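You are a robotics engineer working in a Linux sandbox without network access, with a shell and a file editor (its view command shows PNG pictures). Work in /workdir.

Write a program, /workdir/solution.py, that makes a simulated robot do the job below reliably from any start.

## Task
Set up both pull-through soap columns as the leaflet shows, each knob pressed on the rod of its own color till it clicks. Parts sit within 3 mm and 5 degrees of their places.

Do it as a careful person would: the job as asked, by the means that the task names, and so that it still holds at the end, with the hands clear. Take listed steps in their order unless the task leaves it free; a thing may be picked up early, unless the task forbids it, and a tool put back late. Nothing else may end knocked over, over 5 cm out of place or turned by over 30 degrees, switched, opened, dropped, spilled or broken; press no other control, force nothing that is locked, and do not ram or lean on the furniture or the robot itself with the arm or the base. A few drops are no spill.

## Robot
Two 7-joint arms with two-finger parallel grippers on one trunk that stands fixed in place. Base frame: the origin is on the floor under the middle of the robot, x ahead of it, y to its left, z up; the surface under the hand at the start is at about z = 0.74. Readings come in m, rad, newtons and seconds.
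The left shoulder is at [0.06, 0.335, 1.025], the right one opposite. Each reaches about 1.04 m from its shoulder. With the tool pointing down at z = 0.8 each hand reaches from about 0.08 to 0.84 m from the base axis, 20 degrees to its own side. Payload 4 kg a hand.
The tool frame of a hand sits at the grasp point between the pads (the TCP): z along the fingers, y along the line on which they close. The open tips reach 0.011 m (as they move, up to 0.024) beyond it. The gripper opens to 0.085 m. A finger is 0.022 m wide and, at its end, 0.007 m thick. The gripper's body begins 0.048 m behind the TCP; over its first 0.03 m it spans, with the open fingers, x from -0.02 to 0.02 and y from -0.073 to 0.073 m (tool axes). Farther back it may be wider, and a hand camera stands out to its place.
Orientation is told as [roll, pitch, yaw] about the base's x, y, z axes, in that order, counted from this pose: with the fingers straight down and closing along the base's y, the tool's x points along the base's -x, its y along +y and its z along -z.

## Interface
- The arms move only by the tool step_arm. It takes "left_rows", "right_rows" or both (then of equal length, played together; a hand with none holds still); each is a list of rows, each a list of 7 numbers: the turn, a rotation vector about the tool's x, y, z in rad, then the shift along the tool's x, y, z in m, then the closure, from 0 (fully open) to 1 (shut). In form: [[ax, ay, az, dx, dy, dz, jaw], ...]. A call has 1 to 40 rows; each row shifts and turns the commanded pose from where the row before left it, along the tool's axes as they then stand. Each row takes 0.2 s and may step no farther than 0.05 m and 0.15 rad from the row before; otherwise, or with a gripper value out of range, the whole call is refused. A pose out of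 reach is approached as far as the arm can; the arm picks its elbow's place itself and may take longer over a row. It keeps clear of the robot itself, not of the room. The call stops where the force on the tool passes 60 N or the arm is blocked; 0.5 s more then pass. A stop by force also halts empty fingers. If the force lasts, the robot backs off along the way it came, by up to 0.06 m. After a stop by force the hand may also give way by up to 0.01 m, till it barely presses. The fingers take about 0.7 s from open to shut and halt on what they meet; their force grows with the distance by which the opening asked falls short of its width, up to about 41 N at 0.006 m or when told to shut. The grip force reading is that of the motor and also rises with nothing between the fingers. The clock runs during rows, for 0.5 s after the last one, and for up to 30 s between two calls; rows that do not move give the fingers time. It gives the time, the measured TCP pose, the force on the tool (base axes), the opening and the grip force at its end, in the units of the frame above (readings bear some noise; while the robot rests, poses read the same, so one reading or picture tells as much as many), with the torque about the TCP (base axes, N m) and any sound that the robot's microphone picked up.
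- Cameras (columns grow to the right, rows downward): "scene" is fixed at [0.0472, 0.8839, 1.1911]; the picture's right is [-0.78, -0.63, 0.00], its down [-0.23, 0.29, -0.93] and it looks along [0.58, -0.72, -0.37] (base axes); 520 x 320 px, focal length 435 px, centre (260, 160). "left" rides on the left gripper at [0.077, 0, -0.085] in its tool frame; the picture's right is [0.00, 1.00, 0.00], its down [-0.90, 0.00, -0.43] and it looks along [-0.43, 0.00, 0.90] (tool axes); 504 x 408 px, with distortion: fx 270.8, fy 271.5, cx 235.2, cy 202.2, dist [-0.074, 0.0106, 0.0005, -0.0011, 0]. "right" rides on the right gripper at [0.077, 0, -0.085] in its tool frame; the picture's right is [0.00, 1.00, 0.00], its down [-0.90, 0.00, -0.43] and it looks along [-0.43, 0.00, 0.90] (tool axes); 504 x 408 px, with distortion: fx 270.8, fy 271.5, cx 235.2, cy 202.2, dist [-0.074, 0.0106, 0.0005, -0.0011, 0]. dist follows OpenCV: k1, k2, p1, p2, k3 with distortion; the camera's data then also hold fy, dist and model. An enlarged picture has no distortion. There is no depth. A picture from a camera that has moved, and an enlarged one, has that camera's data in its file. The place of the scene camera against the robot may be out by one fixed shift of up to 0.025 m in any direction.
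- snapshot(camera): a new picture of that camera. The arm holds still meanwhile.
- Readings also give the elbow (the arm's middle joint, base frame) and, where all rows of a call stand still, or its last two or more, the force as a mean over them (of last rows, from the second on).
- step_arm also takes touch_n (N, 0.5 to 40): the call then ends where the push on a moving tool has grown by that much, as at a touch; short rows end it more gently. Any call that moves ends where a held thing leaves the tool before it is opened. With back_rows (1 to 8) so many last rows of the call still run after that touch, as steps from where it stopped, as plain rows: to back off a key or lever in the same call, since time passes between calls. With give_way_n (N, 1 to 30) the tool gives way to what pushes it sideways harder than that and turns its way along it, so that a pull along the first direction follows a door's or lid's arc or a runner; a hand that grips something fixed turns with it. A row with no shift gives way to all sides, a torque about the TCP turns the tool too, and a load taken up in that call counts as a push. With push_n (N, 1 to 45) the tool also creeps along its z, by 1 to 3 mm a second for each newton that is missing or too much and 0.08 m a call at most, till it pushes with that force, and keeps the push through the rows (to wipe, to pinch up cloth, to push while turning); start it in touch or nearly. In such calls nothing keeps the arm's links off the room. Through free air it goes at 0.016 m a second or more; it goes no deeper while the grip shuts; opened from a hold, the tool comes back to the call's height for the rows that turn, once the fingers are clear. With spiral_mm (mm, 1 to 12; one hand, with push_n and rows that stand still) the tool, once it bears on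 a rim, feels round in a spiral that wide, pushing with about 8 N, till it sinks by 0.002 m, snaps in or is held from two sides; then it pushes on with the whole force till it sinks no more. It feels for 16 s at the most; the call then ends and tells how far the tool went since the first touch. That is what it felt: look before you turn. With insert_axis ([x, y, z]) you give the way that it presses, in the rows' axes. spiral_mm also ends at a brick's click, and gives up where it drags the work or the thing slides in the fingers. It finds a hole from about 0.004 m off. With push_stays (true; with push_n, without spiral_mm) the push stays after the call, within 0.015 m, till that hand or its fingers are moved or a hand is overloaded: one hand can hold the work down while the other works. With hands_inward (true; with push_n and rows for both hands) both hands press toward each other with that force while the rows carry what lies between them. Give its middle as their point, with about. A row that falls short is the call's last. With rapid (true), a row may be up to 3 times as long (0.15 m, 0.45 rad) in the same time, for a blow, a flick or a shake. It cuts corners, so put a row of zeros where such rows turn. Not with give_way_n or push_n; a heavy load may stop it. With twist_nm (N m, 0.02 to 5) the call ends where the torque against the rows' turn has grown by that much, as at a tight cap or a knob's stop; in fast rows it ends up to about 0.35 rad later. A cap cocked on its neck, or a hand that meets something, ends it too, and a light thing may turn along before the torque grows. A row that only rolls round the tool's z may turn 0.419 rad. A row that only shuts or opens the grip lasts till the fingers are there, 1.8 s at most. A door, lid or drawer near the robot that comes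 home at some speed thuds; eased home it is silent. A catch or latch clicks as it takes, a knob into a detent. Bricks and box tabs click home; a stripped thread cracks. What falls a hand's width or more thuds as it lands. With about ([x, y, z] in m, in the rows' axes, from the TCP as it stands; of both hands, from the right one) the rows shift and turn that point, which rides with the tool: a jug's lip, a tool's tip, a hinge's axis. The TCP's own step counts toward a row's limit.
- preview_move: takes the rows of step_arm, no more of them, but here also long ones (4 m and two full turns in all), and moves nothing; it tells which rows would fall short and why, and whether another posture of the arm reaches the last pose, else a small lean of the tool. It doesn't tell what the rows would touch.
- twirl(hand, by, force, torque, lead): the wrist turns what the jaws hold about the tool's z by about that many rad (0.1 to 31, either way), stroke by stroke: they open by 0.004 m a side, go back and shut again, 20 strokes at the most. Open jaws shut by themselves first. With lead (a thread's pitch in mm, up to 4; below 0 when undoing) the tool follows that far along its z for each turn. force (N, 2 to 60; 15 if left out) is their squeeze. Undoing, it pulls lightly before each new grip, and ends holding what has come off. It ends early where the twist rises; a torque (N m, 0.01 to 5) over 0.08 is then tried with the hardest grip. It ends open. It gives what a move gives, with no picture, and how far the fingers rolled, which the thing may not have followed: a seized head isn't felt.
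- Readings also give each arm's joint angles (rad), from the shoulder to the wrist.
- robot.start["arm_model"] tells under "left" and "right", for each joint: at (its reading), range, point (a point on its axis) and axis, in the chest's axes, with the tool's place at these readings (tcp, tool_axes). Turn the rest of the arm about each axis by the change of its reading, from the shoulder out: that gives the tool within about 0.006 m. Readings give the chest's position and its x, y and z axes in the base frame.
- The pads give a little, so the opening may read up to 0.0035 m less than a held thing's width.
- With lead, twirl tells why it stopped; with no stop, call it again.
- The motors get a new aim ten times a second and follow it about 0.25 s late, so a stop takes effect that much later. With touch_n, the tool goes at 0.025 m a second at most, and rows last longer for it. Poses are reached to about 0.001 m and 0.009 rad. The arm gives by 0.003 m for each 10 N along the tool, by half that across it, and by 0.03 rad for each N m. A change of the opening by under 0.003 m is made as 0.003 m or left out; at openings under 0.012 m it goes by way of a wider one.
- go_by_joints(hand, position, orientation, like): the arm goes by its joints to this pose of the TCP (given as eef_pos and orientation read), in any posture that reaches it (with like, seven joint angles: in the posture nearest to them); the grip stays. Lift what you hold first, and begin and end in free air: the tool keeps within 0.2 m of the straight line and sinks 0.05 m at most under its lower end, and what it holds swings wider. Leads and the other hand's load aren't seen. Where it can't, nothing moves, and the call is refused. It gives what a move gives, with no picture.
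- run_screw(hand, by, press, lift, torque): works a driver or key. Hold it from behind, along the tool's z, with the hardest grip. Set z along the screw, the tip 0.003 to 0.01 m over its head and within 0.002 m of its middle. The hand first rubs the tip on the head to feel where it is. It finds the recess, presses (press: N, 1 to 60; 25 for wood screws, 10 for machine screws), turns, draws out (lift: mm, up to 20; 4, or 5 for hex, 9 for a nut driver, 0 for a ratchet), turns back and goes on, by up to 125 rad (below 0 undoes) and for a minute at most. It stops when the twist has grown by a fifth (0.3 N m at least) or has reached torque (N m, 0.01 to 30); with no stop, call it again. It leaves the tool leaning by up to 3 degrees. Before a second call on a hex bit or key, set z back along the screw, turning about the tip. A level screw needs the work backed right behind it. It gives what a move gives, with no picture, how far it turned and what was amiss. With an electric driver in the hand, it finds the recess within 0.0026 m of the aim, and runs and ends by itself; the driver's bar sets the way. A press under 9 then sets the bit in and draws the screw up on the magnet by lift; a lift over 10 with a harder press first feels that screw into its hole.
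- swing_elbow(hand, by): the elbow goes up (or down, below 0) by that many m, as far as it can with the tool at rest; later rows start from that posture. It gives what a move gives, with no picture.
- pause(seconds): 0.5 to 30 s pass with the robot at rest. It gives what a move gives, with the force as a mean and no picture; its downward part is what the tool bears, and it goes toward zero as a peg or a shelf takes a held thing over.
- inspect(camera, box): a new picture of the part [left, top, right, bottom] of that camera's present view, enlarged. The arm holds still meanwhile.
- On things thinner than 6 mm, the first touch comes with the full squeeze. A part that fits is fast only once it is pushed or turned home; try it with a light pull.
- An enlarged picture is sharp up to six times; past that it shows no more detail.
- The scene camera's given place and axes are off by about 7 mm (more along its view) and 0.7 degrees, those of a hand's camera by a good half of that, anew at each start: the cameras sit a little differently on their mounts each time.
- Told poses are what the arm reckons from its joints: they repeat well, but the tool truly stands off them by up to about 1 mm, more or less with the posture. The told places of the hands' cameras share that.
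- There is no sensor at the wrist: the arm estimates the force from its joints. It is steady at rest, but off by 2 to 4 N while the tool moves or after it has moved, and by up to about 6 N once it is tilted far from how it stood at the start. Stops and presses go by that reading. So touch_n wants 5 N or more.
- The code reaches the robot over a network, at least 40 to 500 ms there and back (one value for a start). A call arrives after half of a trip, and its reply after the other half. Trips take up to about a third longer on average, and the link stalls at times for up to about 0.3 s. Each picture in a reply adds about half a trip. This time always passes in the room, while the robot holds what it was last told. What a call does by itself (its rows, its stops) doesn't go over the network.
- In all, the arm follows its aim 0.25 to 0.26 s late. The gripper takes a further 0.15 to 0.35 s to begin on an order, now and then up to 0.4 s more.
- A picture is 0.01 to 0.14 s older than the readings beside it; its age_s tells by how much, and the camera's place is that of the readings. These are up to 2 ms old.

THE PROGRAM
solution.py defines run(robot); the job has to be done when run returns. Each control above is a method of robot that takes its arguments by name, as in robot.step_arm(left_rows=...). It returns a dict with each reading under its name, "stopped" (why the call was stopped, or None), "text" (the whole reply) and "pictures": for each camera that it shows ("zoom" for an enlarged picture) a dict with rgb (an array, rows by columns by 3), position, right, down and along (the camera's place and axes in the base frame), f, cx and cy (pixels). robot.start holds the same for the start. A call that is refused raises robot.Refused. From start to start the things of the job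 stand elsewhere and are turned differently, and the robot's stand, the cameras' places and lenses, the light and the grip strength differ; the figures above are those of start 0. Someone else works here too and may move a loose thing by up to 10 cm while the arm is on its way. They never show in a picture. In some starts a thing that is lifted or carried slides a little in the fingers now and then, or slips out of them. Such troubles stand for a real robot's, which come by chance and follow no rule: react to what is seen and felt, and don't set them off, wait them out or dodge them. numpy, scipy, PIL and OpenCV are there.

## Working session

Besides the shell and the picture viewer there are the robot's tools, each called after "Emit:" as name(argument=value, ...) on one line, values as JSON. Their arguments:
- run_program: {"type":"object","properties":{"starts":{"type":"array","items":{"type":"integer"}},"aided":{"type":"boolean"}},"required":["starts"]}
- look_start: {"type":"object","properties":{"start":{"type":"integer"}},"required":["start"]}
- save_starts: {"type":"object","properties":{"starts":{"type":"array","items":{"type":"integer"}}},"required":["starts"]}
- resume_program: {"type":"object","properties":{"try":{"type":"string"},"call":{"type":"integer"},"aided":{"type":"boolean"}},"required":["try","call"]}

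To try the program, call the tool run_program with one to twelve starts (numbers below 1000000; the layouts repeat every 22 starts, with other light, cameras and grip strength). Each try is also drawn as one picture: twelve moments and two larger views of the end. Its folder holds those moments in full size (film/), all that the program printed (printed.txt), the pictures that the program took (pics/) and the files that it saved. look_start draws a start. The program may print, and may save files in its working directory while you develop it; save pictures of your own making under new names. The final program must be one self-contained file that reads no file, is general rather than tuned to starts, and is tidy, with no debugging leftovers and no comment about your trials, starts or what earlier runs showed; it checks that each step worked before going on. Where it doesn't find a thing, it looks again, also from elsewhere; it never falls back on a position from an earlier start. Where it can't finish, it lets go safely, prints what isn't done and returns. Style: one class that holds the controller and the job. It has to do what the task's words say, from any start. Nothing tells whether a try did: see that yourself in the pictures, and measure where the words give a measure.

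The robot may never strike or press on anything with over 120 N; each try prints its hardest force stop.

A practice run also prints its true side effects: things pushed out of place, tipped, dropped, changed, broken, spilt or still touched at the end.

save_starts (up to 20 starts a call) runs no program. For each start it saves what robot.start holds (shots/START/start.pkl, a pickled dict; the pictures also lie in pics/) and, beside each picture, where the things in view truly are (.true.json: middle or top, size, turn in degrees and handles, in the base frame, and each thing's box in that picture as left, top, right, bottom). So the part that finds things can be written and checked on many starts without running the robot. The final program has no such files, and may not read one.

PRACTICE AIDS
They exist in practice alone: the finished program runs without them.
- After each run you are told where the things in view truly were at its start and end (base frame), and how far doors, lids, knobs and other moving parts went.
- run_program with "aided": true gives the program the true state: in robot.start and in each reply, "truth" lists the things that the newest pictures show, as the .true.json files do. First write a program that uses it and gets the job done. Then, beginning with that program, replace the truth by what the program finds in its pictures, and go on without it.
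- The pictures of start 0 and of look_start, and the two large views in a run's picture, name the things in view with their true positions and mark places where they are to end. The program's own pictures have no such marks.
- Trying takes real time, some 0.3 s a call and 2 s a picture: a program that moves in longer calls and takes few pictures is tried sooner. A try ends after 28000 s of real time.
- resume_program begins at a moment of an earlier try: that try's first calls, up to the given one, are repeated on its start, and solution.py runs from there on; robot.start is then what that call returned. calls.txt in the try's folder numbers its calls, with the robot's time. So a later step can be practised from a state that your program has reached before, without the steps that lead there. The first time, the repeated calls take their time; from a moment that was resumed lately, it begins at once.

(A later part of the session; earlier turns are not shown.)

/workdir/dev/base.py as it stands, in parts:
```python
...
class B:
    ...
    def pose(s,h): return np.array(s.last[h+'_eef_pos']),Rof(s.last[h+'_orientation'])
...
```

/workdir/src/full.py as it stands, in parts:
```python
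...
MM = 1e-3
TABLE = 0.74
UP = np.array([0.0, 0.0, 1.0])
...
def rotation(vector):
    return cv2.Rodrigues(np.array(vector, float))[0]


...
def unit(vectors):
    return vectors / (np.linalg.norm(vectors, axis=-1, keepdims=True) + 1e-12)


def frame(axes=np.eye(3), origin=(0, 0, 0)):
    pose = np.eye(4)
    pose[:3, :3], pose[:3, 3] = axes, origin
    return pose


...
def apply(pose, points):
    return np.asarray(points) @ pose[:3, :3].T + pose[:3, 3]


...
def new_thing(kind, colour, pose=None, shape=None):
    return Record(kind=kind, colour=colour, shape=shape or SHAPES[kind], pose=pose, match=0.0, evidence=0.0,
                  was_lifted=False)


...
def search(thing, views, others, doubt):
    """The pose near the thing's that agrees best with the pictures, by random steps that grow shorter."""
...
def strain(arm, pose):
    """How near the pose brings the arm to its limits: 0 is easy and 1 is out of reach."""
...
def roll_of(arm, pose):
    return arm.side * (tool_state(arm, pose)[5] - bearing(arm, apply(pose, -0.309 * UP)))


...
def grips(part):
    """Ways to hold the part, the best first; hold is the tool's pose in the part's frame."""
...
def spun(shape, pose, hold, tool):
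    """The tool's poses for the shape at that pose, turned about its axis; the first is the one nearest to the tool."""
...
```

```bash
cd /workdir && sed -n 762,800p src/b_job.py; cat dev/wrap.py | head -150; cat dev/mock.py; ls runs | tail -8
```

```text
        return None

    def placing(self, arm, goal):
        """The tool's pose that puts the held part at the goal, as the part now sits in the fingers."""
        poses, costs = self.placings(arm, arm.load, arm.hold, goal, relief(self.others()), (-2 if goal.step else -12) * MM)
        costs += 0.6 * abs(np.array([tool_state(arm, pose)[5] for pose in poses]) - arm.heading)
        if not np.isfinite(costs.min()):
            raise RuntimeError(f'the {arm.load.kind} cannot be put down as it is held')
        arm.heading = tool_state(arm, poses[costs.argmin()])[5]
        return poses[costs.argmin()]

    # ------------------------------------------------------------ handling

    def fetch(self, part, step):
        """Grips the part and lifts it. Returns the arm that holds it."""
        for looks in range(7):
            plan = self.plan(part, step, 0.3 * looks ** 2)
            if not plan and looks:
                raise RuntimeError(f'no hand can take the {part.kind} from where it is')
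            if not plan:
                self.locate(self.reach_over(centre_of(part)), part)
                continue
            arm, hover = plan.arm, backed_off(part, plan.pick, 0.012)
            distance, angle = apart(self.tool(arm), hover)
            self.set_opening(arm, plan.opening)
            if looks > 1 and distance < 0.008 and angle < 0.15:
                break
            if looks and np.linalg.norm((self.tool(arm) - hover)[:2, 3]) < 0.06:
                self.move(arm, hover, 0)
            else:
                high = shifted(hover, UP * max(0.02, CRUISE - hover[2, 3]))
                self.move(arm, high if way_of(part.pose) == 'upright' else stance(arm, high[:3, 3], tool_state(arm, high)[5]))
            self.locate(arm, part)
        else:
            raise RuntimeError(f'the {part.kind} was not seen at the same place twice')
        self.grip(arm, part, plan)
        self.slide(arm, UP * 0.025, 0.009)
        return arm



# ================= DEV ONLY =================
import pickle as _pk, time as _tm, traceback as _tb, sys as _sys
_D = Record(log=open('log.txt', 'w', buffering=1), ev=[], n=0, t0=_tm.time(), job=None, truth=[], seen={}, depth=0)
def _say(*a): print(f"{_D.job.readings['clock'] if _D.job else 0:6.1f}", *a, file=_D.log)
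def _ps(p): return None if p is None else f"{(p[:3,3]*1e3).round(1).tolist()} t{np.degrees(tilt_of(p)):.1f} h{np.degrees(heading_of(p)):.1f}"
class _Proxy:
    def __init__(s, r): s._r = r; s.start = r.start; s.Refused = r.Refused; s.calls = 0
    def __getattr__(s, name):
        def f(**k):
            s.calls += 1
            try: r = getattr(s._r, name)(**k)
            except s._r.Refused as e: _say('REFUSED', name, e); raise
            if r.get('truth'):
                _D.truth = r['truth']
                for t in _D.truth:
                    old = _D.seen.setdefault(t['name'], []); c = np.array([*t['centre'], t.get('tilt', 0) / 1000])
                    if not any(np.linalg.norm(c - o) < 0.004 for o in old) and not any(a.load and a.load.kind in t['name'] for a in (_D.job.arms if _D.job else [])):
                        if _D.job.surveys and _D.job.arms[0].mount is not None: _say('  TRUTH', t['name'], t['centre'], t.get('tilt'))
                        old.append(c)
            if name == 'inspect': _D.n += 1
            elif name == 'preview_move':
                if 'every row' not in r['text']: _say('  preview', r['text'][:200].replace('\n', ' '))
            else:
                h = 'left' if 'left_rows' in k or k.get('hand') == 'left' else 'right'
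                extra = [l for l in r['text'].split('\n') if not l.startswith(('clock', 'left', 'right', 'chest'))]
                _say(f"  #{s.calls} {h[0]} n{len(k.get(h+'_rows', []))}", {a: b for a, b in k.items() if 'rows' not in a} or '', (np.array(r[h+'_eef_pos'])*1e3).round(1).tolist(), 'F', list(map(float,r[h+'_wrist_force'])), 'w', round(r[h+'_width']*1e3, 1), 'j', np.round(r[h+'_joint angles'], 1).tolist(), *extra, *[l[:90] for l in r['text'].split('\n') if 'out of reach' in l])
            return r
        return f
_nv = new_view
def new_view(picture, hand, blockers):
    v = _nv(picture, hand, blockers); v.index = _D.n; return v
_fit = fit
def _lite(t): return dict(kind=t.kind, colour=t.colour, pose=t.pose, solids=t.shape.solids if t.kind == 'hand' else None)
_D.views = {}
def fit(thing, views, others, doubt):
    r = _fit(thing, views, others, doubt)
    f = _sys._getframe(1)
    while f.f_code.co_name.startswith('<'): f = f.f_back
    for v in views: _D.views[v.index] = dict(told=v.told, camera=v.camera, f=v.f, middle=v.middle, gray=v.gray, hand=v.hand, blockers=[_lite(b) for b in v.blockers], rgb=cv2.imencode('.png', v.rgb)[1] if v.index not in _D.views else _D.views[v.index]['rgb'])
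    _D.ev.append(dict(who=f.f_code.co_name, clock=_D.job.readings['clock'], start=_lite(thing), pose=r.pose, match=r.match, evidence=r.evidence, views=[v.index for v in views], others=[_lite(o) for o in others], doubt=doubt, truth=[t for t in _D.truth if thing.kind in t['name']]))
    if f.f_code.co_name in ('locate_stand', 'entries', 'sits_in_place', 'calibrate', 'is_yoke_level', 'check_seated'):
        rel = inverse(_D.job.stand.pose) @ r.pose
        _say(f'  fit[{len(_D.ev)-1}]', f.f_code.co_name, thing.kind, f'm{r.match:.2f}', 'rel', _ps(rel))
    return r
def _wrap(name, after):
    old = getattr(ColumnSetup, name)
    def f(self, *a, **k):
        t = _tm.process_time(); r = old(self, *a, **k); m = after(self, r, *a)
        if m is not None: _say(name, m, f'[{_tm.process_time()-t:.1f}s ev{len(_D.ev)}]')
        return r
    setattr(ColumnSetup, name, f)
_wrap('survey', lambda s, r: ''.join(f"\n   {t.kind} {t.colour} m{t.match:.2f} {_ps(t.pose)}" for t in s.things))
_wrap('calibrate', lambda s, r, a: f"{a.name} {(a.mount[:3,3]*1e3).round(1)} {(rotation_vector(a.mount[:3,:3])*1e3).round(1)} {_ps(s.stand.pose)}")
def _err(t):
    c = [q for q in _D.truth if t.kind in q['name'] and 'board' not in q['name'] and not (t.kind == 'rod' and 'guide' in q['name'])]
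    if not c: return ''
    q = min(c, key=lambda q: np.linalg.norm(centre_of(t) - q['centre']))
    return f" ERR {((centre_of(t) - q['centre']) * 1e3).round().astype(int).tolist()} tilt {q.get('tilt')}"
_wrap('measure', lambda s, r, p, v: f"{p.kind} m{r.match:.2f} {_ps(r.pose)}" + _err(r))
_wrap('find', lambda s, r, p, v, *a: f"{p.kind} m{r.match:.2f} {_ps(r.pose)}" if r else f'{p.kind} NONE')
_wrap('plan', lambda s, r, p, st, _: f"{p.kind} {r.arm.name} cost {r.cost:.2f} lean {np.degrees(tilt_of(r.hold@frame(DOWN))):.0f} open {r.opening*1e3:.0f} roll {roll_of(r.arm,r.pick):.1f}->{roll_of(r.arm,r.place):.1f} {'seat' if r.goal.step else 'spot '+_ps(r.goal.pose)}" if r else 'NONE')
_wrap('measure_load', lambda s, r, a: f"{a.load.kind} m{max(e['match'] for e in _D.ev[-22:] if e['who']=='measure_load' and e['clock']==_D.ev[-1]['clock']):.2f} in tool {_ps(frame(DOWN)@inverse(a.hold))}" + _err(a.load))
_wrap('sits_in_place', lambda s, r, a, st, *_: f"{st.kind} {r}")
_rel = ColumnSetup.release
def _release(self, arm, *a):
    _say('release', arm.load.kind, 'rel', _ps(inverse(self.stand.pose) @ arm.load.pose)); return _rel(self, arm, *a)
ColumnSetup.release = _release
_adv = ColumnSetup.advance
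def _advance(self, step):
    _say('=== advance', step.kind, step.colour, step.pocket, f'real {_tm.time()-_D.t0:.0f}')
    try: return _adv(self, step)
    except Exception as e: _say('TROUBLE', repr(e), '' if isinstance(e, RuntimeError) else _tb.format_exc()); raise
ColumnSetup.advance = _advance
_en = ColumnSetup.entries
def _entries(self, arm, step):
    r = _en(self, arm, step)
    if step.kind == 'tube' and _DEV.get('offset') and step.attempts == 1:
        a = _D.g.uniform(0, 6.28); r[0] = r[0] + np.array([np.cos(a), np.sin(a), 0]) * _DEV['offset'] * MM; _say('FORCED OFFSET', np.degrees(a - heading_of(self.stand.pose)).round() % 360)
    return r
ColumnSetup.entries = _entries
import resource as _rs, os as _os
_pt = ColumnSetup.place_things
def _place(self, things, views, keep=False):
    if not keep and self.surveys > 1 and len(things) > 5:
        _pk.dump(dict(things=self.things, table=self.table, steps=self.steps, truth=_D.truth, views=[Record(**{**vars(v), 'edges': None, 'rgb': cv2.imencode('.png', v.rgb)[1]}) for v in views]), open(f'survey{self.surveys}.pkl', 'wb'))
    return _pt(self, things, views, keep)
ColumnSetup.place_things = _place
_mv = ColumnSetup.move
def _move(self, arm, goal, *a):
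    # forced drops for practice
    k = next((i for i, st in enumerate(self.steps) if not st.done), -1)
    if arm.load and k in _D.drops and _sys._getframe(1).f_code.co_name == 'insert':
        _D.cut = _D.drops.pop(k)
    return _mv(self, arm, goal, *a)
ColumnSetup.move = _move
_rows = as_rows
def as_rows(start, poses, jaw):
    rows = _rows(start, poses, jaw)
    if _D.cut is not None:
        at = int(_D.cut * len(rows)); _D.cut = None; rows = rows[:at + 4]
        w = HANDLING[next(a for a in _D.job.arms if a.load).load.kind].width * MM
        for r in rows[at:]: r[6] = 1 - (w + 0.012) / 0.085
        rows += [[0.] * 6 + [rows[-1][6]]] * 3; _say('FORCED DROP')
    return rows
def run(robot):
    _g = np.random.default_rng(int(abs(np.sum(robot.start['right_eef_pos'])) * 1e4) + _DEV.get('seed', 0)); _D.cut = None; _D.g = _g
    _D.drops = {int(k): _g.uniform(*_DEV.get('when', (0.25, 0.8))) for k in _g.permutation(_DEV.get('among', 11))[:_DEV.get('drops', 0)]}
    try:
        _D.job = ColumnSetup(_Proxy(robot))
        if _DEV.get('steps'): _D.job.steps = _D.job.steps[:_DEV['steps']]
        _D.job.run()
        j = _D.job
        if _DEV.get('audit') and not j.next_step():
            arm = j.nearer_arm(centre_of(j.stand)); res = {}
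            for roll in (0.6, 2.6, 4.6):
                for st in j.steps[-2:]:
                    p = j.seat(st)[:3, 3]
                    try: j.move(arm, stance(arm, [*p[:2], CRUISE + 0.03], bearing(arm, p) + roll * arm.side))
                    except RuntimeError: continue
                    j.sits_in_place(arm, st, 0); res.setdefault(st.colour, []).append((inverse(j.seat(st)) @ st.part.pose @ [0, 0, 0.012, 1])[:2] * 1e3)
            for c, v in res.items(): _say('AUDIT', c, np.round(np.mean(v, 0), 1).tolist(), round(float(np.linalg.norm(np.mean(v, 0))), 1), np.round(v, 1).tolist())
            j.park(arm)
    except Exception: print(_tb.format_exc()[-900:]); _say(_tb.format_exc())
    finally:
        _pk.dump((_D.ev, _D.views), open('ev.pkl', 'wb')); _say(f"END real {_tm.time()-_D.t0:.0f} cpu {_tm.process_time():.0f} rss {_rs.getrusage(0).ru_maxrss//1024}")
import sys,time,pickle; sys.path[:0]=['/workdir/dev','/workdir/src']
import full as S
from full import *
from data import truth
class Mock:
    class Refused(Exception): pass
    def __init__(s,n):
        s.start=pickle.load(open(f'/workdir/shots/{n}/start.pkl','rb')); s.r=dict(s.start); s.job=None; s.t=0; s.floor=None
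    def step_arm(s,touch_n=None,**k):
        (key,rows),=k.items(); h=key[:-5]; arm=[a for a in s.job.arms if a.name==h][0]; T=s.job.tool(arm); assert 0<len(rows)<=40,len(rows)
        for r in rows:
            assert np.linalg.norm(r[:3])<=.15 and np.linalg.norm(r[3:6])<=.05 and 0<=r[6]<=1,r
            T=T@frame(rotation(r[:3]),r[3:6]); s.worst=max(getattr(s,'worst',0),np.linalg.norm(apply(T,-.309*UP)-arm.shoulder))
        s.t+=.2*len(rows)+.6
        roll=arm.side*(tool_state(arm,T)[5]-bearing(arm,apply(T,-.309*UP)))
        w=.085*(1-rows[-1][6])
        if w==0: w=s.width
        s.r.update({h+'_eef_pos':T[:3,3],h+'_orientation':Rotation.from_matrix(T[:3,:3]@DOWN).as_euler('xyz'),h+'_width':w,h+'_joint angles':[0]*6+[2.9-roll],'stopped':None,'text':'click'})
        return s.r
    def preview_move(s,**k):
        (key,rows),=k.items(); assert 0<len(rows)<=40,len(rows); return {'text':'every row is in reach'}
    def pause(s,**k): return s.r
    def go_by_joints(s,**k): return s.r
class J(ColumnSetup):
    def look(s,*a,**k): return None
    def locate(s,*a): pass
    def survey(s): raise SystemExit('survey')
    def is_yoke_level(s,*a): return True
    def locate_stand(s,*a): pass
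    def measure_load(s,*a): pass
    def entries(s,arm,step): return [apply(s.stand.pose,[step.pocket*POCKET,0,h*MM]) for h,_ in HANDLING[step.kind].entries]
    def sits_in_place(s,arm,step,*a):
        step.part.pose=s.seat(step)
        if a and not hasattr(step,'x'): step.x=1; step.part.pose=shifted(step.part.pose,[.002,0,0]); return False
        return True
    def grip(s,arm,part,plan):
        if sys._getframe(1).f_code.co_name=='true_up': s.msg+=f" T{arm.name[0]}{np.degrees(tilt_of(plan.hold@frame(DOWN))):.0f}/{np.degrees(apart(plan.pick,s.last0.place)[1]):.0f}"
        else: s.last0=plan
        return super().grip(arm,part,plan)
    def fetch(s,part,step):
        s.robot.width=HANDLING[part.kind].width*MM; a=super().fetch(part,step); p=s.last
        s.msg+=f" {part.kind[0]}{a.name[0].upper()}{np.degrees(tilt_of(p.hold@frame(DOWN))):.0f}{'' if p.goal.step else '*'}/{p.cost:.1f}"; return a
    def plan(s,*a): s.last=super().plan(*a); return s.last
def load(n):
    r=Mock(n); j=J(r); r.job=j; j.msg=f'{n}'; j.surveys=1
    W,j.table=pickle.load(open('/workdir/dev/worlds.pkl','rb'))[n]; j.is_stale=False
    for w in W:
        w=Record(**{**vars(new_thing(*w[:3])),'match':w[3]})
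        t=[t for t in j.things if t.kind==w.kind and t.pose is None and (t.colour==w.colour)]
        if not t: continue
        if n==11 and w.kind=='tube' and w.match<.3: w.pose=frame(origin=np.array([q for q in truth(n) if 'tube' in q['name'] and q['centre'][1]<0][0]['centre'])-[0,0,.045])
        if w.kind=='knob' and w.colour=='pink' and n in(15,16): w.pose=frame(rotation(UP*(1.5 if n==15 else -.3))@rotation([0,1.66,0])); w.pose[:3,3]=np.array([q for q in truth(n) if 'pink knob' in q['name']][0]['centre'])-w.pose[:3,2]*.011
        if w.kind in PARTS and way_of(w.pose)=='lying': w=settled(w,[b for b in j.others() if b.kind=='board'])
        if w.kind=='yoke': w=settled(w,[b for b in j.others() if b.kind=='board'])
        j.adopt(t[0],w)
    return r,j
if __name__=='__main__':
  for n in map(int,sys.argv[1:]):
    r,j=load(n); t=time.time()
    try: j.run()
    except SystemExit: pass
    print(j.msg,f'sim {r.t:.0f} cpu {time.time()-t:.0f} reach {r.worst:.3f}',flush=True)
024_start59
024_start60
024_start61
024_start62
024_start63
025_start59
026_start56
026_start59
```

```bash
cd /workdir && grep -nE "TROUBLE|FORCED|END|plan |find |preview|REFUSED|=== advance knob" runs/026_start59/log.txt | tail -30 | cut -c1-260; echo; awk '/=== advance knob pink/{f=1} f' runs/026_start59/log.txt | grep -v "^   " | cut -c1-230 | head -70
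```

```text
389: 531.3 === advance knob pink 1 real 1033
390: 531.3 plan knob right cost 1.46 lean 12 open 42 roll 1.6->2.3 seat [0.3s ev272]
393: 537.4   preview right hand would fall short: row 9 (row 9: the arm would meet the robot's body; short by 0.079 m and 0.349 rad; another posture of the arm reaches the last pose)
394: 537.4 plan knob right cost 3.21 lean 66 open 42 roll 4.6->5.0 spot [480.0, -160.0, 746.3] t0.0 h-157.4 [0.4s ev290]
397: 548.4   preview right hand would fall short: row 6 (row 6: the arm would meet the robot's body; short by 0.075 m and 0.314 rad; another posture of the arm reaches the last pose)
398: 548.4 plan knob right cost 1.87 lean 66 open 42 roll 4.6->5.0 spot [480.0, -160.0, 746.3] t0.0 h-157.4 [0.4s ev309]
405: 565.6 TROUBLE RuntimeError('the knob cannot be put down as it is held') 
406: 565.6 === advance knob pink 1 real 1096
407: 565.6 TROUBLE RuntimeError('the knob cannot be put down as it is held') 
408: 565.6 === advance knob pink 1 real 1096
411: 574.9 TROUBLE RuntimeError('the right hand was stopped: the pose is out of reach') 
412: 574.9 === advance knob pink 1 real 1118
415: 577.2 TROUBLE RuntimeError('the right hand was stopped: the pose is out of reach') 
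416: 577.2 === advance knob pink 1 real 1123
419: 579.4 TROUBLE RuntimeError('the right hand was stopped: the pose is out of reach') 
420: 579.4 === advance knob pink 1 real 1129
423: 581.5 TROUBLE RuntimeError('the right hand was stopped: the pose is out of reach') 
424: 581.5 === advance knob pink 1 real 1133
433: 597.9 === advance knob pink 1 real 1168
437: 616.5 TROUBLE RuntimeError('the right hand was stopped: the pose is out of reach') 
438: 616.5 === advance knob pink 1 real 1194
469: 648.8 plan knob right cost 1.51 lean 58 open 42 roll 4.4->5.0 spot [420.0, -40.0, 740.0] t0.0 h-140.7 [0.4s ev322]
472: 664.1 plan knob right cost 1.49 lean 58 open 42 roll 4.4->5.0 spot [420.0, -40.0, 740.0] t0.0 h-140.7 [0.4s ev341]
475: 669.3 plan knob right cost 1.18 lean 58 open 42 roll 4.4->5.0 spot [420.0, -40.0, 740.0] t0.0 h-140.7 [0.4s ev360]
488: 694.6 === advance knob pink 1 real 1338
493: 712.3 plan knob left cost 1.14 lean 0 open 42 roll 1.8->1.5 seat [0.3s ev361]
496: 717.0 plan knob left cost 1.15 lean 0 open 42 roll 1.8->1.5 seat [0.3s ev379]
499: 721.5 plan knob left cost 1.15 lean 0 open 42 roll 1.8->1.5 seat [0.5s ev397]
520: 750.1 plan knob left cost 1.37 lean 0 open 42 roll 1.5->1.5 seat [0.4s ev402]
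536: 768.5 END real 1488 cpu 98 rss 257

 531.3 === advance knob pink 1 real 1033
 531.3 plan knob right cost 1.46 lean 12 open 42 roll 1.6->2.3 seat [0.3s ev272]
 531.3   #344 r n14  [686.8, -388.0, 930.6] F [1.5, -0.3, 0.2] w 42.4 j [-0.2, 0.9, -0.1, 0.9, -0.1, 1.4, 1.6]
 537.4 measure knob m0.87 [690.5, -374.4, 755.3] t98.8 h96.6 ERR [1, 2, 2] tilt 98 [1.3s ev290]
 537.4   preview right hand would fall short: row 9 (row 9: the arm would meet the robot's body; short by 0.079 m and 0.349 rad; another posture of the arm reaches the last pose)
 537.4 plan knob right cost 3.21 lean 66 open 42 roll 4.6->5.0 spot [480.0, -160.0, 746.3] t0.0 h-157.4 [0.4s ev290]
 537.4   #349 r n34  [685.6, -398.3, 815.0] F [0.4, 2.0, -0.8] w 42.4 j [-0.2, 1.1, 0.3, 1.1, -0.9, 1.3, -1.0]
 548.4 measure knob m0.87 [690.4, -375.1, 754.7] t98.0 h98.7 ERR [1, 2, 1] tilt 98 [1.4s ev309]
 548.4   preview right hand would fall short: row 6 (row 6: the arm would meet the robot's body; short by 0.075 m and 0.314 rad; another posture of the arm reaches the last pose)
 548.4 plan knob right cost 1.87 lean 66 open 42 roll 4.6->5.0 spot [480.0, -160.0, 746.3] t0.0 h-157.4 [0.4s ev309]
 548.4   #354 r n2  [685.0, -399.6, 802.4] F [0.3, -1.0, -0.2] w 42.4 j [-0.2, 1.1, 0.3, 1.1, -0.9, 1.3, -1.0]
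 552.8   #355 r n10 {'touch_n': 8} [685.9, -398.2, 768.6] F [1.9, 0.5, -1.5] w 42.4 j [-0.2, 1.1, 0.3, 1.1, -0.9, 1.3, -1.0]
 555.5   #356 r n1  [685.7, -398.2, 768.5] F [1.8, 0.9, -1.4] w 24.8 j [-0.2, 1.1, 0.3, 1.1, -0.9, 1.3, -1.0]
 557.6   #357 r n3  [685.4, -398.1, 793.7] F [-0.7, 0.4, -0.7] w 24.8 j [-0.2, 1.1, 0.3, 1.1, -0.9, 1.3, -1.0]
 559.0   #358 r n29  [467.3, -149.1, 789.1] F [4.8, -1.3, 1.1] w 24.8 j [1.3, 1.1, 0.3, 1.9, -2.0, -1.0, 0.3]
 565.6 measure_load knob m0.74 in tool [11.4, -1.6, -24.7] t68.9 h-0.2 ERR [2, 1, -1] tilt 1 [0.1s ev310]
 565.6 TROUBLE RuntimeError('the knob cannot be put down as it is held') 
 565.6 === advance knob pink 1 real 1096
 565.6 TROUBLE RuntimeError('the knob cannot be put down as it is held') 
 565.6 === advance knob pink 1 real 1096
 565.6   #360 r n40  [403.6, 33.7, 803.5] F [3.3, -0.2, 0.8] w 24.8 j [0.6, 1.4, -1.4, 1.6, -1.5, -1.9, 3.1] right hand out of reach, approached as far as the arm can: row 32 (row 32: joint 7 at its 
 573.9   #361 r n14  [405.0, 32.7, 814.2] F [3.2, -0.2, 0.6] w 24.8 j [0.5, 1.4, -1.4, 1.6, -1.5, -2.0, 3.1] right hand out of reach, approached as far as the arm can: row 1 (row 1: joint 7 at its en
 574.9 TROUBLE RuntimeError('the right hand was stopped: the pose is out of reach') 
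 574.9 === advance knob pink 1 real 1118
 574.9   #362 r n9  [405.1, 32.5, 814.0] F [3.2, -0.3, 0.5] w 24.8 j [0.5, 1.4, -1.4, 1.6, -1.5, -2.0, 3.1] right hand out of reach, approached as far as the arm can: row 1 (row 1: joint 7 at its en
 576.1   #363 r n14  [405.0, 30.9, 830.0] F [3.1, -0.4, 0.7] w 24.8 j [0.5, 1.4, -1.5, 1.6, -1.5, -2.0, 3.1] right hand out of reach, approached as far as the arm can: row 1 (row 1: joint 6, 7 at its
 577.2 TROUBLE RuntimeError('the right hand was stopped: the pose is out of reach') 
 577.2 === advance knob pink 1 real 1123
 577.2   #364 r n10  [404.6, 31.4, 829.5] F [2.5, -1.1, 0.2] w 24.8 j [0.5, 1.4, -1.5, 1.6, -1.5, -2.0, 3.1] right hand out of reach, approached as far as the arm can: row 1 (row 1: joint 6, 7 at its
 578.4   #365 r n13  [404.2, 30.6, 841.0] F [3.4, -1.1, -0.2] w 24.8 j [0.5, 1.4, -1.5, 1.6, -1.5, -2.0, 3.1] right hand out of reach, approached as far as the arm can: row 1 (row 1: joint 6, 7 at its
 579.4 TROUBLE RuntimeError('the right hand was stopped: the pose is out of reach') 
 579.4 === advance knob pink 1 real 1129
 579.4   #366 r n13  [404.1, 30.7, 840.8] F [3.8, -1.4, 0.0] w 24.8 j [0.5, 1.4, -1.5, 1.6, -1.5, -2.0, 3.1] right hand out of reach, approached as far as the arm can: row 1 (row 1: joint 6, 7 at its
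 580.5   #367 r n12  [404.2, 30.5, 844.9] F [2.9, -1.1, -1.6] w 24.8 j [0.5, 1.4, -1.5, 1.6, -1.5, -2.1, 3.1] right hand out of reach, approached as far as the arm can: row 1 (row 1: joint 6, 7 at its
 581.5 TROUBLE RuntimeError('the right hand was stopped: the pose is out of reach') 
 581.5 === advance knob pink 1 real 1133
 581.5   #368 r n40  [383.6, -110.6, 789.5] F [-0.4, 0.0, -0.1] w 24.8 j [-0.5, 1.4, -1.5, 2.0, -2.0, -1.0, 0.7]
 590.5 measure_load knob m0.87 in tool [13.0, -1.5, -24.0] t69.5 h-0.2 ERR [0, 2, 0] tilt 96 [0.1s ev311]
 590.5   #370 r n2  [383.5, -111.1, 781.1] F [0.5, 0.0, -1.2] w 24.8 j [-0.5, 1.4, -1.4, 2.0, -2.0, -1.0, 0.7]
 592.2   #371 r n11 {'touch_n': 6} [383.9, -111.6, 769.0] F [0.1, -0.1, 0.7] w 24.8 j [-0.5, 1.4, -1.4, 2.0, -2.0, -1.0, 0.7] stopped in row 11 (right hand): the force on the tool changed by as much as was asked; the commanded pos
 595.2 release knob rel [-233.0, -49.0, 14.8] t98.0 h100.3
 595.2   TRUTH pink knob [0.379, -0.103, 0.752] 98
 595.2   #372 r n1  [383.8, -111.5, 769.0] F [-0.3, 0.4, -0.2] w 37.3 j [-0.5, 1.4, -1.4, 2.0, -2.0, -1.0, 0.7]
 596.4   #373 r n4  [383.1, -111.4, 829.5] F [0.3, 0.0, 0.2] w 37.3 j [-0.6, 1.3, -1.5, 2.0, -2.1, -1.0, 0.7]
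 597.9 === advance knob pink 1 real 1168
 597.9   #374 r n40  [406.2, -380.5, 1028.1] F [0.4, -2.1, -1.2] w 85.3 j [-0.9, 1.3, -2.2, 1.7, -2.2, -2.1, 3.1] right hand out of reach, approached as far as the arm can: row 27 (row 27: joint 6, 7 at i
 604.1   #375 r n3  [405.3, -378.8, 1036.2] F [1.3, -1.1, -1.4] w 85.3 j [-0.9, 1.2, -2.2, 1.7, -2.2, -2.0, 3.1] right hand out of reach, approached as far as the arm can: row 1 (row 1: joint 6, 7 at its
 605.1   #376 r n0 {'hand': 'right', 'position': [0.42, -0.52, 1.08], 'orientation': [0, 0, -1], 'like': [-0.5, 0.3, 0.0, 1.5, 0.0, 1.3, 2.6]} [419.9, -520.6, 1079.8] F [2.8, -1.9, 1.5] w 85.3 j [-0.5, 0.2, -0.0, 1.5, 0.0, 1.4, 2.
 616.5 TROUBLE RuntimeError('the right hand was stopped: the pose is out of reach') 
 616.5 === advance knob pink 1 real 1194
 616.5   #377 r n2  [419.7, -519.3, 1080.1] F [1.5, -2.2, 0.0] w 85.3 j [-0.5, 0.2, -0.0, 1.5, 0.0, 1.4, 2.6]
 617.6   #378 l n11  [453.8, 193.5, 1028.8] F [-0.4, -0.7, 0.6] w 85.3 j [0.2, 0.3, -0.1, 1.6, 0.0, 1.3, 2.7]
 620.6   #382 l n9  [654.4, 214.2, 1029.6] F [0.3, -0.5, 0.0] w 85.3 j [0.2, 0.8, -0.1, 0.8, 0.0, 1.6, 2.7]
 624.3   #386 l n9  [644.9, 414.5, 1029.7] F [0.8, -1.1, 0.7] w 85.3 j [-0.1, 0.7, 0.0, 0.9, -0.0, 1.6, 2.8]
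 628.0   #390 l n10  [415.0, 405.1, 1030.1] F [-1.0, 0.3, 0.7] w 85.3 j [-0.2, 0.2, 0.0, 1.7, -0.0, 1.2, 2.8]
 632.0   #394 l n5  [419.7, 520.5, 1079.9] F [0.9, -1.1, 1.0] w 85.3 j [-0.4, 0.2, 0.2, 1.5, -0.0, 1.4, 2.7]
 635.0   #395 r n11  [453.8, -193.9, 1030.5] F [0.4, -0.4, 0.5] w 85.3 j [0.0, 0.3, -0.4, 1.6, 0.1, 1.3, 2.6]
 638.0   #399 r n7  [654.1, -214.4, 1029.9] F [0.6, -1.0, 0.8] w 85.3 j [0.1, 0.8, -0.3, 0.8, 0.2, 1.6, 2.6]
 641.4   #403 r n7  [644.3, -414.8, 1029.6] F [1.5, -0.6, -0.3] w 85.3 j [-0.2, 0.7, -0.2, 0.9, 0.2, 1.6, 2.7]
 644.7   #407 r n10  [415.1, -404.4, 1030.2] F [1.7, -0.7, -0.4] w 85.3 j [-0.5, 0.2, -0.3, 1.7, 0.1, 1.2, 2.7]
 648.8   fit[312] check_seated guide m0.81 rel [64.1, -0.6, 104.5] t0.2 h0.0
 648.8   fit[313] check_seated knob m0.79 rel [-63.3, 0.4, 136.9] t0.1 h0.0
 648.8 survey 
 648.8 plan knob right cost 1.51 lean 58 open 42 roll 4.4->5.0 spot [420.0, -40.0, 740.0] t0.0 h-140.7 [0.4s ev322]
 648.8   #412 r n35  [386.3, -115.7, 930.3] F [0.9, -0.7, -0.2] w 42.4 j [0.6, 0.3, -0.0, 1.9, 0.0, 0.9, -1.7]
 664.1 measure knob m0.92 [375.0, -92.2, 753.4] t96.2 h115.0 ERR [1, 1, 0] tilt 98 [1.4s ev341]
 664.1 plan knob right cost 1.49 lean 58 open 42 roll 4.4->5.0 spot [420.0, -40.0, 740.0] t0.0 h-140.7 [0.4s ev341]
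 664.1   #416 r n8  [386.2, -115.5, 813.3] F [0.6, -0.1, -0.9] w 42.4 j [-0.1, 0.8, -0.3, 2.0, -0.6, 0.8, -0.7]
 669.3 measure knob m0.93 [374.8, -92.1, 754.3] t96.9 h114.6 ERR [1, 2, 1] tilt 98 [1.3s ev360]
 669.3 plan knob right cost 1.18 lean 58 open 42 roll 4.4->5.0 spot [420.0, -40.0, 740.0] t0.0 h-140.7 [0.4s ev360]
```

```bash
cd /workdir && cat > /tmp/j6.py <<'E'
import glob,re,json
for f in sorted(glob.glob('runs/*/log.txt')):
    L=open(f).read().split('\n'); plan=None; out=[]
    for i,l in enumerate(L):
        if ' plan ' in l: plan=l
        if 'measure_load' in l and plan and 'spot' in plan:
            js=[re.search(r" j (\[[^\]]*\])",x) for x in L[max(0,i-3):i]]
            js=[j.group(1) for j in js if j]
            if js: print(f[5:-8], re.sub(r'\[\d+\.\ds.*','',plan[13:]).replace('cost ','').replace('open ','o'), js[-2:])
            plan=None
E
python /tmp/j6.py | cut -c1-220 | tail -60
```

```text
012_start2 uide left 0.11 lean 0 o73 roll 1.6->1.6 spot [360.0, 60.0, 740.0] t0.0 h137.5  ['[2.0, 0.1, 0.5, 1.4]', '[2.0, 0.1, 0.5, 1.4]']
012_start2 uide left 0.11 lean 0 o73 roll 1.6->1.6 spot [360.0, 60.0, 740.0] t0.0 h137.5  ['[2.0, 0.2, 0.5, 1.4]', '[2.0, 0.2, 0.5, 1.4]']
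012_start2 uide left 0.11 lean 0 o73 roll 1.6->1.6 spot [360.0, 60.0, 740.0] t0.0 h137.5  ['[2.0, 0.2, 0.5, 1.4]', '[2.0, 0.2, 0.5, 1.4]']
012_start2 uide left 0.11 lean 0 o73 roll 1.6->1.6 spot [360.0, 60.0, 740.0] t0.0 h137.5  ['[2.0, 0.2, 0.6, 1.4]', '[2.0, 0.2, 0.5, 1.4]']
012_start2 uide left 0.11 lean 0 o73 roll 1.6->1.6 spot [360.0, 60.0, 740.0] t0.0 h137.5  ['[2.0, 0.2, 0.5, 1.4]', '[2.0, 0.2, 0.5, 1.4]']
012_start2 uide left 0.11 lean 0 o73 roll 1.6->1.6 spot [360.0, 60.0, 740.0] t0.0 h137.5  ['[2.0, 0.2, 0.6, 1.4]', '[2.0, 0.2, 0.5, 1.3]']
012_start7 uide left 0.46 lean 0 o73 roll 0.7->1.5 spot [380.0, 120.0, 740.0] t0.0 h146.1  ['[1.1, 0.6, 1.3, 2.1]', '[2.0, 0.7, 0.6, 1.0]']
012_start7 uide left 0.14 lean 0 o73 roll 1.2->1.2 spot [380.0, 120.0, 740.0] t0.0 h146.1  ['[2.0, 0.8, 0.7, 1.2]', '[2.0, 0.8, 0.7, 1.2]']
012_start7 uide left 0.14 lean 0 o73 roll 1.2->1.2 spot [380.0, 120.0, 740.0] t0.0 h146.1  ['[2.0, 0.8, 0.7, 1.2]', '[2.0, 0.8, 0.7, 1.2]']
012_start7 uide left 0.15 lean 0 o73 roll 0.9->0.9 spot [380.0, 120.0, 740.0] t0.0 h146.1  ['[2.0, 0.8, 0.7, 1.4]', '[2.0, 0.8, 0.7, 1.4]']
012_start7 uide left 0.14 lean 0 o73 roll 0.9->0.9 spot [380.0, 120.0, 740.0] t0.0 h146.1  ['[2.0, 0.8, 0.7, 1.5]', '[2.0, 0.8, 0.7, 1.4]']
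012_start7 uide left 0.14 lean 0 o73 roll 0.9->0.9 spot [380.0, 120.0, 740.0] t0.0 h146.1  ['[2.0, 0.8, 0.7, 1.5]', '[2.0, 0.8, 0.7, 1.4]']
012_start7 uide left 0.14 lean 0 o73 roll 0.9->0.9 spot [380.0, 120.0, 740.0] t0.0 h146.1  ['[2.0, 0.8, 0.7, 1.5]', '[2.0, 0.8, 0.7, 1.5]']
012_start7 uide left 2.07 lean 30 o73 roll 1.2->1.2 spot [400.0, -60.0, 740.0] t0.0 h-141.0  ['[2.2, 1.5, 0.6, 0.6]', '[1.9, 1.2, 0.7, 0.9]']
012_start7 uide right 0.08 lean 0 o73 roll 1.1->1.1 spot [400.0, -60.0, 740.0] t0.0 h-141.0  ['[1.9, 0.4, 0.7, 1.7]', '[1.9, 0.5, 0.6, 1.7]']
012_start7 uide right 0.08 lean 0 o73 roll 1.1->1.1 spot [400.0, -60.0, 740.0] t0.0 h-141.0  ['[1.9, 0.5, 0.7, 1.7]', '[1.9, 0.5, 0.6, 1.6]']
012_start7 uide right 0.08 lean 0 o73 roll 1.1->1.1 spot [400.0, -60.0, 740.0] t0.0 h-141.0  ['[1.9, 0.5, 0.7, 1.6]', '[1.9, 0.5, 0.7, 1.6]']
012_start8 uide left 0.48 lean 0 o73 roll 0.7->2.0 spot [360.0, 140.0, 740.0] t0.0 h147.0  ['[2.2, -0.2, 0.6, 2.7]', '[2.2, -0.3, 0.4, 1.5]']
012_start8 uide right 0.29 lean 0 o73 roll 1.6->1.9 spot [520.0, -60.0, 740.0] t0.0 h-149.1  ['[1.5, 0.2, 0.9, 1.4]', '[1.5, 0.0, 0.8, 1.2]']
012_start8 uide right 0.10 lean 0 o73 roll 1.9->1.9 spot [520.0, -60.0, 740.0] t0.0 h-149.1  ['[1.5, 0.0, 0.8, 1.2]', '[1.5, 0.0, 0.8, 1.2]']
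012_start8 uide right 0.10 lean 0 o73 roll 1.9->1.9 spot [520.0, -60.0, 740.0] t0.0 h-149.1  ['[1.5, 0.1, 0.8, 1.2]', '[1.5, 0.1, 0.8, 1.2]']
012_start8 uide right 0.10 lean 0 o73 roll 1.9->1.9 spot [520.0, -60.0, 740.0] t0.0 h-149.1  ['[1.5, 0.1, 0.8, 1.2]', '[1.5, 0.1, 0.8, 1.2]']
012_start8 uide right 0.10 lean 0 o73 roll 1.9->1.9 spot [520.0, -60.0, 740.0] t0.0 h-149.1  ['[1.5, 0.1, 0.8, 1.2]', '[1.5, 0.1, 0.8, 1.1]']
012_start8 uide right 0.10 lean 0 o73 roll 1.9->1.9 spot [520.0, -60.0, 740.0] t0.0 h-149.1  ['[1.5, 0.1, 0.8, 1.1]', '[1.5, 0.1, 0.8, 1.1]']
012_start8 uide right 0.11 lean 0 o73 roll 1.9->1.9 spot [520.0, -60.0, 740.0] t0.0 h-149.1  ['[1.5, 0.1, 0.8, 1.1]', '[1.5, 0.1, 0.8, 1.1]']
012_start8 uide right 0.10 lean 0 o73 roll 1.9->1.9 spot [520.0, -60.0, 740.0] t0.0 h-149.1  ['[1.5, 0.1, 0.8, 1.1]', '[1.5, 0.1, 0.8, 1.1]']
012_start8 uide right 0.10 lean 0 o73 roll 1.9->1.9 spot [520.0, -60.0, 740.0] t0.0 h-149.1  ['[1.5, 0.1, 0.8, 1.1]', '[1.5, 0.1, 0.8, 1.1]']
012_start8 uide right 0.10 lean 0 o73 roll 1.9->1.9 spot [520.0, -60.0, 740.0] t0.0 h-149.1  ['[1.5, 0.1, 0.8, 1.1]', '[1.5, 0.1, 0.8, 1.1]']
012_start8 uide right 0.10 lean 0 o73 roll 1.9->1.9 spot [520.0, -60.0, 740.0] t0.0 h-149.1  ['[1.5, 0.1, 0.8, 1.1]', '[1.5, 0.1, 0.8, 1.1]']
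012_start8 uide right 0.10 lean 0 o73 roll 1.9->1.9 spot [520.0, -60.0, 740.0] t0.0 h-149.1  ['[1.5, 0.2, 0.8, 1.1]', '[1.5, 0.2, 0.8, 1.1]']
013_start15 nob right 1.99 lean 58 o42 roll 1.9->1.9 spot [420.0, -40.0, 740.0] t0.0 h-140.7  ['[0.9, 0.5, 1.4, 1.1]', '[2.3, 0.1, -0.3, 1.5]']
013_start16 nob left 2.02 lean 90 o42 roll 1.9->1.4 spot [468.0, 6.8, 752.8] t91.0 h40.3  ['[0.9, 0.7, 1.2, 0.9]', '[1.6, 0.8, 1.0, 1.1]']
013_start16 nob left 1.02 lean 58 o42 roll 1.7->1.6 spot [460.0, 0.0, 740.0] t0.0 h140.1  ['[1.6, 1.1, 1.2, 0.7]', '[1.9, 0.9, 0.4, 0.9]']
014_start15 nob right 1.88 lean 66 o42 roll 4.6->5.0 spot [480.0, -160.0, 745.8] t0.0 h-157.4  ['[1.1, -0.7, 1.2, -1.1]', '[1.9, -0.2, 0.5, -1.7]']
014_start16 nob left 1.59 lean 90 o42 roll 1.9->3.1 spot [468.0, -6.7, 754.8] t98.0 h-39.9  ['[0.9, 0.2, 1.1, 1.2]', '[1.8, -0.1, 0.5, 0.1]']
014_start16 nob right 1.17 lean 58 o42 roll 1.8->1.9 spot [460.0, 0.0, 740.0] t0.0 h140.1  ['[1.6, 0.9, 1.0, 0.7]', '[2.1, 1.3, -0.9, -0.0]']
017_start1 ube right 1.51 lean 66 o69 roll 1.8->0.9 spot [440.0, -120.0, 740.0] t0.0 h-150.5  ['[0.9, 0.7, 0.3, 1.9, 0.4, 0.7, 1.1]', '[-0.3, 1.2, -0.5, 1.5, -0.5, 1.3, 2.4]']
017_start1 nob right 1.60 lean 140 o42 roll 3.0->4.1 spot [368.0, -86.7, 754.8] t98.0 h-39.8  ['[0.1, 0.9, -0.2, 1.6, -0.2, -0.1, 0.4]', '[0.2, 0.9, -0.1, 1.7, -0.6, 1.1, -0.5]']
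017_start1 nob right 1.71 lean 58 o42 roll 1.9->1.2 spot [380.0, -60.0, 740.0] t0.0 h-139.3  ['[1.1, 0.8, -0.2, 2.0, 1.0, 1.0, 0.3]', '[-0.7, 1.5, -1.2, 1.9, 0.5, 0.7, 1.4]']
017_start17 nob right 1.63 lean 58 o42 roll 3.8->5.1 spot [440.0, 40.0, 740.0] t0.0 h142.2  ['[0.5, 1.0, 0.8, 1.8, -0.9, 1.5, 0.1]', '[1.6, 1.2, 0.6, 1.4, 0.4, 1.1, -2.2]']
017_start18 nob right 1.74 lean 58 o42 roll 4.4->5.1 spot [520.0, -80.0, 740.0] t0.0 h-151.0  ['[0.1, 0.9, 0.1, 1.5, -0.8, 1.1, -0.7]', '[1.5, 1.4, 1.0, 1.5, -0.0, 0.9, -1.8]']
017_start21 uide left 1.49 lean 130 o73 roll 1.0->2.2 spot [316.0, 93.7, 768.3] t91.0 h-122.3  ['[-0.4, 1.5, -1.3, 1.0, 0.6, 1.5, 1.6]', '[0.8, 0.9, -0.7, 1.9, 1.0, 1.4, 0.1]']
017_start21 uide left 1.57 lean 50 o73 roll 4.3->5.1 spot [320.0, 100.0, 740.0] t0.0 h137.9  ['[-0.2, 0.8, -0.5, 2.1, -0.5, 0.7, -0.7]', '[1.6, 0.9, 0.2, 2.2, 1.0, 0.7, -2.9]']
018_start0 uide left 1.63 lean 148 o73 roll 1.7->0.8 spot [404.2, 186.2, 768.3] t91.0 h55.7  ['[1.0, 0.9, 0.7, 1.9, 0.3, 0.5, 1.3]', '[-0.3, 1.1, -0.3, 1.6, -0.5, 1.2, 2.6]']
018_start0 uide left 1.08 lean 58 o73 roll 1.9->1.4 spot [440.0, 0.0, 740.0] t0.0 h138.6  ['[1.0, 0.7, 0.2, 2.1, 0.7, 0.7, 0.7]', '[-0.4, 1.4, -1.0, 1.7, -0.0, 0.6, 1.8]']
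018_start13 od left 1.00 lean 90 o25 roll 3.4->4.8 spot [459.4, 41.6, 762.2] t98.0 h-109.4  ['[0.4, 1.1, 0.6, 0.9, -0.5, 1.4, -0.0]', '[0.9, 0.8, 0.8, 1.8, -0.9, 1.0, -0.9]']
018_start13 od left 1.56 lean 66 o25 roll 4.4->5.0 spot [440.0, 0.0, 740.0] t0.0 h138.6  ['[0.5, 0.9, 0.6, 1.7, -1.1, 1.2, -0.5]', '[1.7, 1.2, 0.7, 1.6, 0.6, 1.0, -2.3]']
018_start14 nob right 1.52 lean 130 o42 roll 4.3->2.9 spot [374.7, 51.1, 754.8] t98.0 h-120.9  ['[-0.0, 1.1, -0.0, 1.1, -0.6, 1.4, -0.9]', '[0.5, 0.7, -0.4, 2.2, -0.4, -0.3, 0.7]']
018_start14 nob left 1.19 lean 58 o42 roll 4.4->4.9 spot [420.0, 20.0, 740.0] t0.0 h138.8  ['[0.3, 0.8, 0.1, 1.9, -0.9, 1.0, -0.5]', '[1.6, 1.1, 0.5, 1.8, 0.9, 0.8, -2.6]']
018_start19 nob right 2.33 lean 23 o42 roll 3.2->3.9 spot [460.0, 0.0, 740.0] t0.0 h140.1  ['[0.3, 0.7, 0.1, 1.8, -0.2, 0.2, 0.1]', '[1.2, 0.7, 0.5, 2.0, -0.2, 0.2, -0.6]']
018_start5 od left 2.09 lean 90 o25 roll 2.7->3.0 spot [352.4, -44.6, 762.2] t98.0 h116.5  ['[0.5, 0.8, 0.3, 1.4, -0.3, 0.9, 0.7]', '[1.1, 0.9, 0.2, 1.4, -0.2, 1.0, 0.3]']
018_start5 od right 1.59 lean 50 o25 roll 1.2->2.2 spot [440.0, 0.0, 740.0] t0.0 h138.6  ['[-0.2, 0.9, -0.4, 1.9, -0.7, 0.8, 2.6]', '[1.4, 1.2, 0.6, 1.2, 0.2, 1.4, 0.9]']
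018_start7 nob right 1.25 lean 90 o42 roll 1.6->1.5 spot [426.1, -168.4, 754.8] t98.0 h-54.3  ['[0.1, 0.6, -0.3, 1.9, 0.4, 0.7, 1.2]', '[0.3, 0.6, -0.3, 2.0, 0.6, 0.6, 1.1]']
018_start7 nob right 1.31 lean 58 o42 roll 2.0->1.1 spot [440.0, -60.0, 740.0] t0.0 h-144.1  ['[0.9, 0.8, -0.1, 1.9, 0.9, 1.0, 0.4]', '[-0.4, 1.4, -1.0, 1.5, 0.2, 1.0, 1.9]']
020_start35 od left 1.61 lean 50 o25 roll 1.0->2.2 spot [460.0, 0.0, 740.0] t0.0 h140.1  ['[-0.2, 1.2, -0.1, 1.0, -0.5, 1.4, 2.3]', '[1.3, 1.2, 0.6, 1.1, 0.2, 1.5, 1.0]']
020_start37 nob right 1.89 lean 66 o42 roll 4.6->5.0 spot [480.0, -160.0, 745.6] t0.0 h-157.4  ['[-0.4, 1.1, 0.0, 1.1, -0.6, 1.2, -1.1]', '[1.8, 1.5, 1.1, 1.9, -0.1, 0.5, -1.8]']
020_start38 nob left 1.00 lean 90 o42 roll 1.9->3.1 spot [468.0, -6.7, 754.8] t98.0 h-39.9  ['[0.6, 1.1, -0.4, 0.9, 0.3, 1.1, 1.1]', '[0.7, 0.7, -0.0, 1.8, 0.0, 0.5, -0.0]']
020_start38 nob right 1.16 lean 58 o42 roll 1.8->1.9 spot [460.0, 0.0, 740.0] t0.0 h140.1  ['[1.1, 0.9, 0.1, 1.6, 0.7, 1.0, 0.8]', '[-0.1, 1.0, -0.4, 2.1, 1.2, -0.7, 0.1]']
026_start59 nob right 1.87 lean 66 o42 roll 4.6->5.0 spot [480.0, -160.0, 746.3] t0.0 h-157.4  ['[-0.2, 1.1, 0.3, 1.1, -0.9, 1.3, -1.0]', '[1.3, 1.1, 0.3, 1.9, -2.0, -1.0, 0.3]']
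026_start59 nob right 1.18 lean 58 o42 roll 4.4->5.0 spot [420.0, -40.0, 740.0] t0.0 h-140.7  ['[-0.1, 0.8, -0.3, 2.0, -0.6, 0.8, -0.7]', '[1.7, 1.1, 0.6, 1.8, 0.7, 0.8, -2.4]']
```

```bash
cd /workdir && cat > /tmp/bend.py <<'E'
import sys; sys.path[:0]=['/workdir/dev','/workdir/src']
from full import *
def bend(arm,pose):
    upper, fore = 0.4208, 0.3143
    wrist = apply(pose, -0.309 * UP) - arm.shoulder
    d = np.linalg.norm(wrist)
    slope = np.arcsin(wrist[2] / d) - np.arccos(np.clip((fore ** 2 + d ** 2 - upper ** 2) / (2 * fore * d), -1, 1))
    u=unit(wrist*[1,1,0]); f=np.cos(slope)*u+np.sin(slope)*UP; dn=np.sin(slope)*u-np.cos(slope)*UP; t=pose[:3,2]
    return d, np.arccos(f@t), t@dn, t@np.cross(f,dn)
arm=Record(side=-1,shoulder=np.array([.06,-.335,1.025]))
for name,spot,lean,roll in [('flip',(420,-40),58,1.9),('flip',(460,0),58,1.9),('0.4',(460,0),58,1.6),('flip/0.5',(480,-160),66,5.0),('ok',(380,-60),58,1.2),('ok1.1',(440,40),58,5.1),('ok.9',(520,-80),58,5.1),('ok.6',(440,0),58,1.4),('ok1.0',(440,-60),58,1.1),('ok.8',(420,-40),58,5.0)]:
    part=new_thing('knob',None,frame(rotation([0,1.7,0])))
    for g in grips(part):
        if g.family[0]==lean and g.cost==0:
            P=spun(part.shape,frame(origin=(spot[0]*MM,spot[1]*MM,TABLE)),g.hold,np.eye(4))
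            for p in P:
                if abs(roll_of(arm,p)-roll)<0.1 and strain(arm,p)<1: print(name,spot,lean,g.family[1],round(roll_of(arm,p),2),np.round(bend(arm,p),2))
E
OMP_NUM_THREADS=1 python /tmp/bend.py
```

```text
flip (420, -40) 58 1 1.92 [ 0.3   1.11 -0.41  0.8 ]
flip (420, -40) 58 -1 1.83 [ 0.46  1.1   0.35 -0.82]
flip (460, 0) 58 -1 1.99 [ 0.58  1.33  0.59 -0.77]
0.4 (460, 0) 58 -1 1.52 [ 0.44  1.02  0.07 -0.85]
flip/0.5 (480, -160) 66 1 5.0 [ 0.46  1.21  0.33 -0.88]
flip/0.5 (480, -160) 66 -1 4.94 [ 0.31  1.25 -0.33  0.89]
ok (380, -60) 58 1 1.12 [0.47 1.16 0.51 0.76]
ok1.1 (440, 40) 58 1 5.19 [ 0.61  1.42  0.64 -0.75]
ok.9 (520, -80) 58 1 5.19 [ 0.6   1.4   0.63 -0.75]
ok.6 (440, 0) 58 1 1.45 [0.47 1.07 0.24 0.84]
ok1.0 (440, -60) 58 1 1.11 [0.53 1.26 0.57 0.76]
ok.8 (420, -40) 58 1 4.97 [ 0.46  1.1   0.35 -0.82]
ok.8 (420, -40) 58 -1 5.07 [ 0.3   1.11 -0.41  0.8 ]
```

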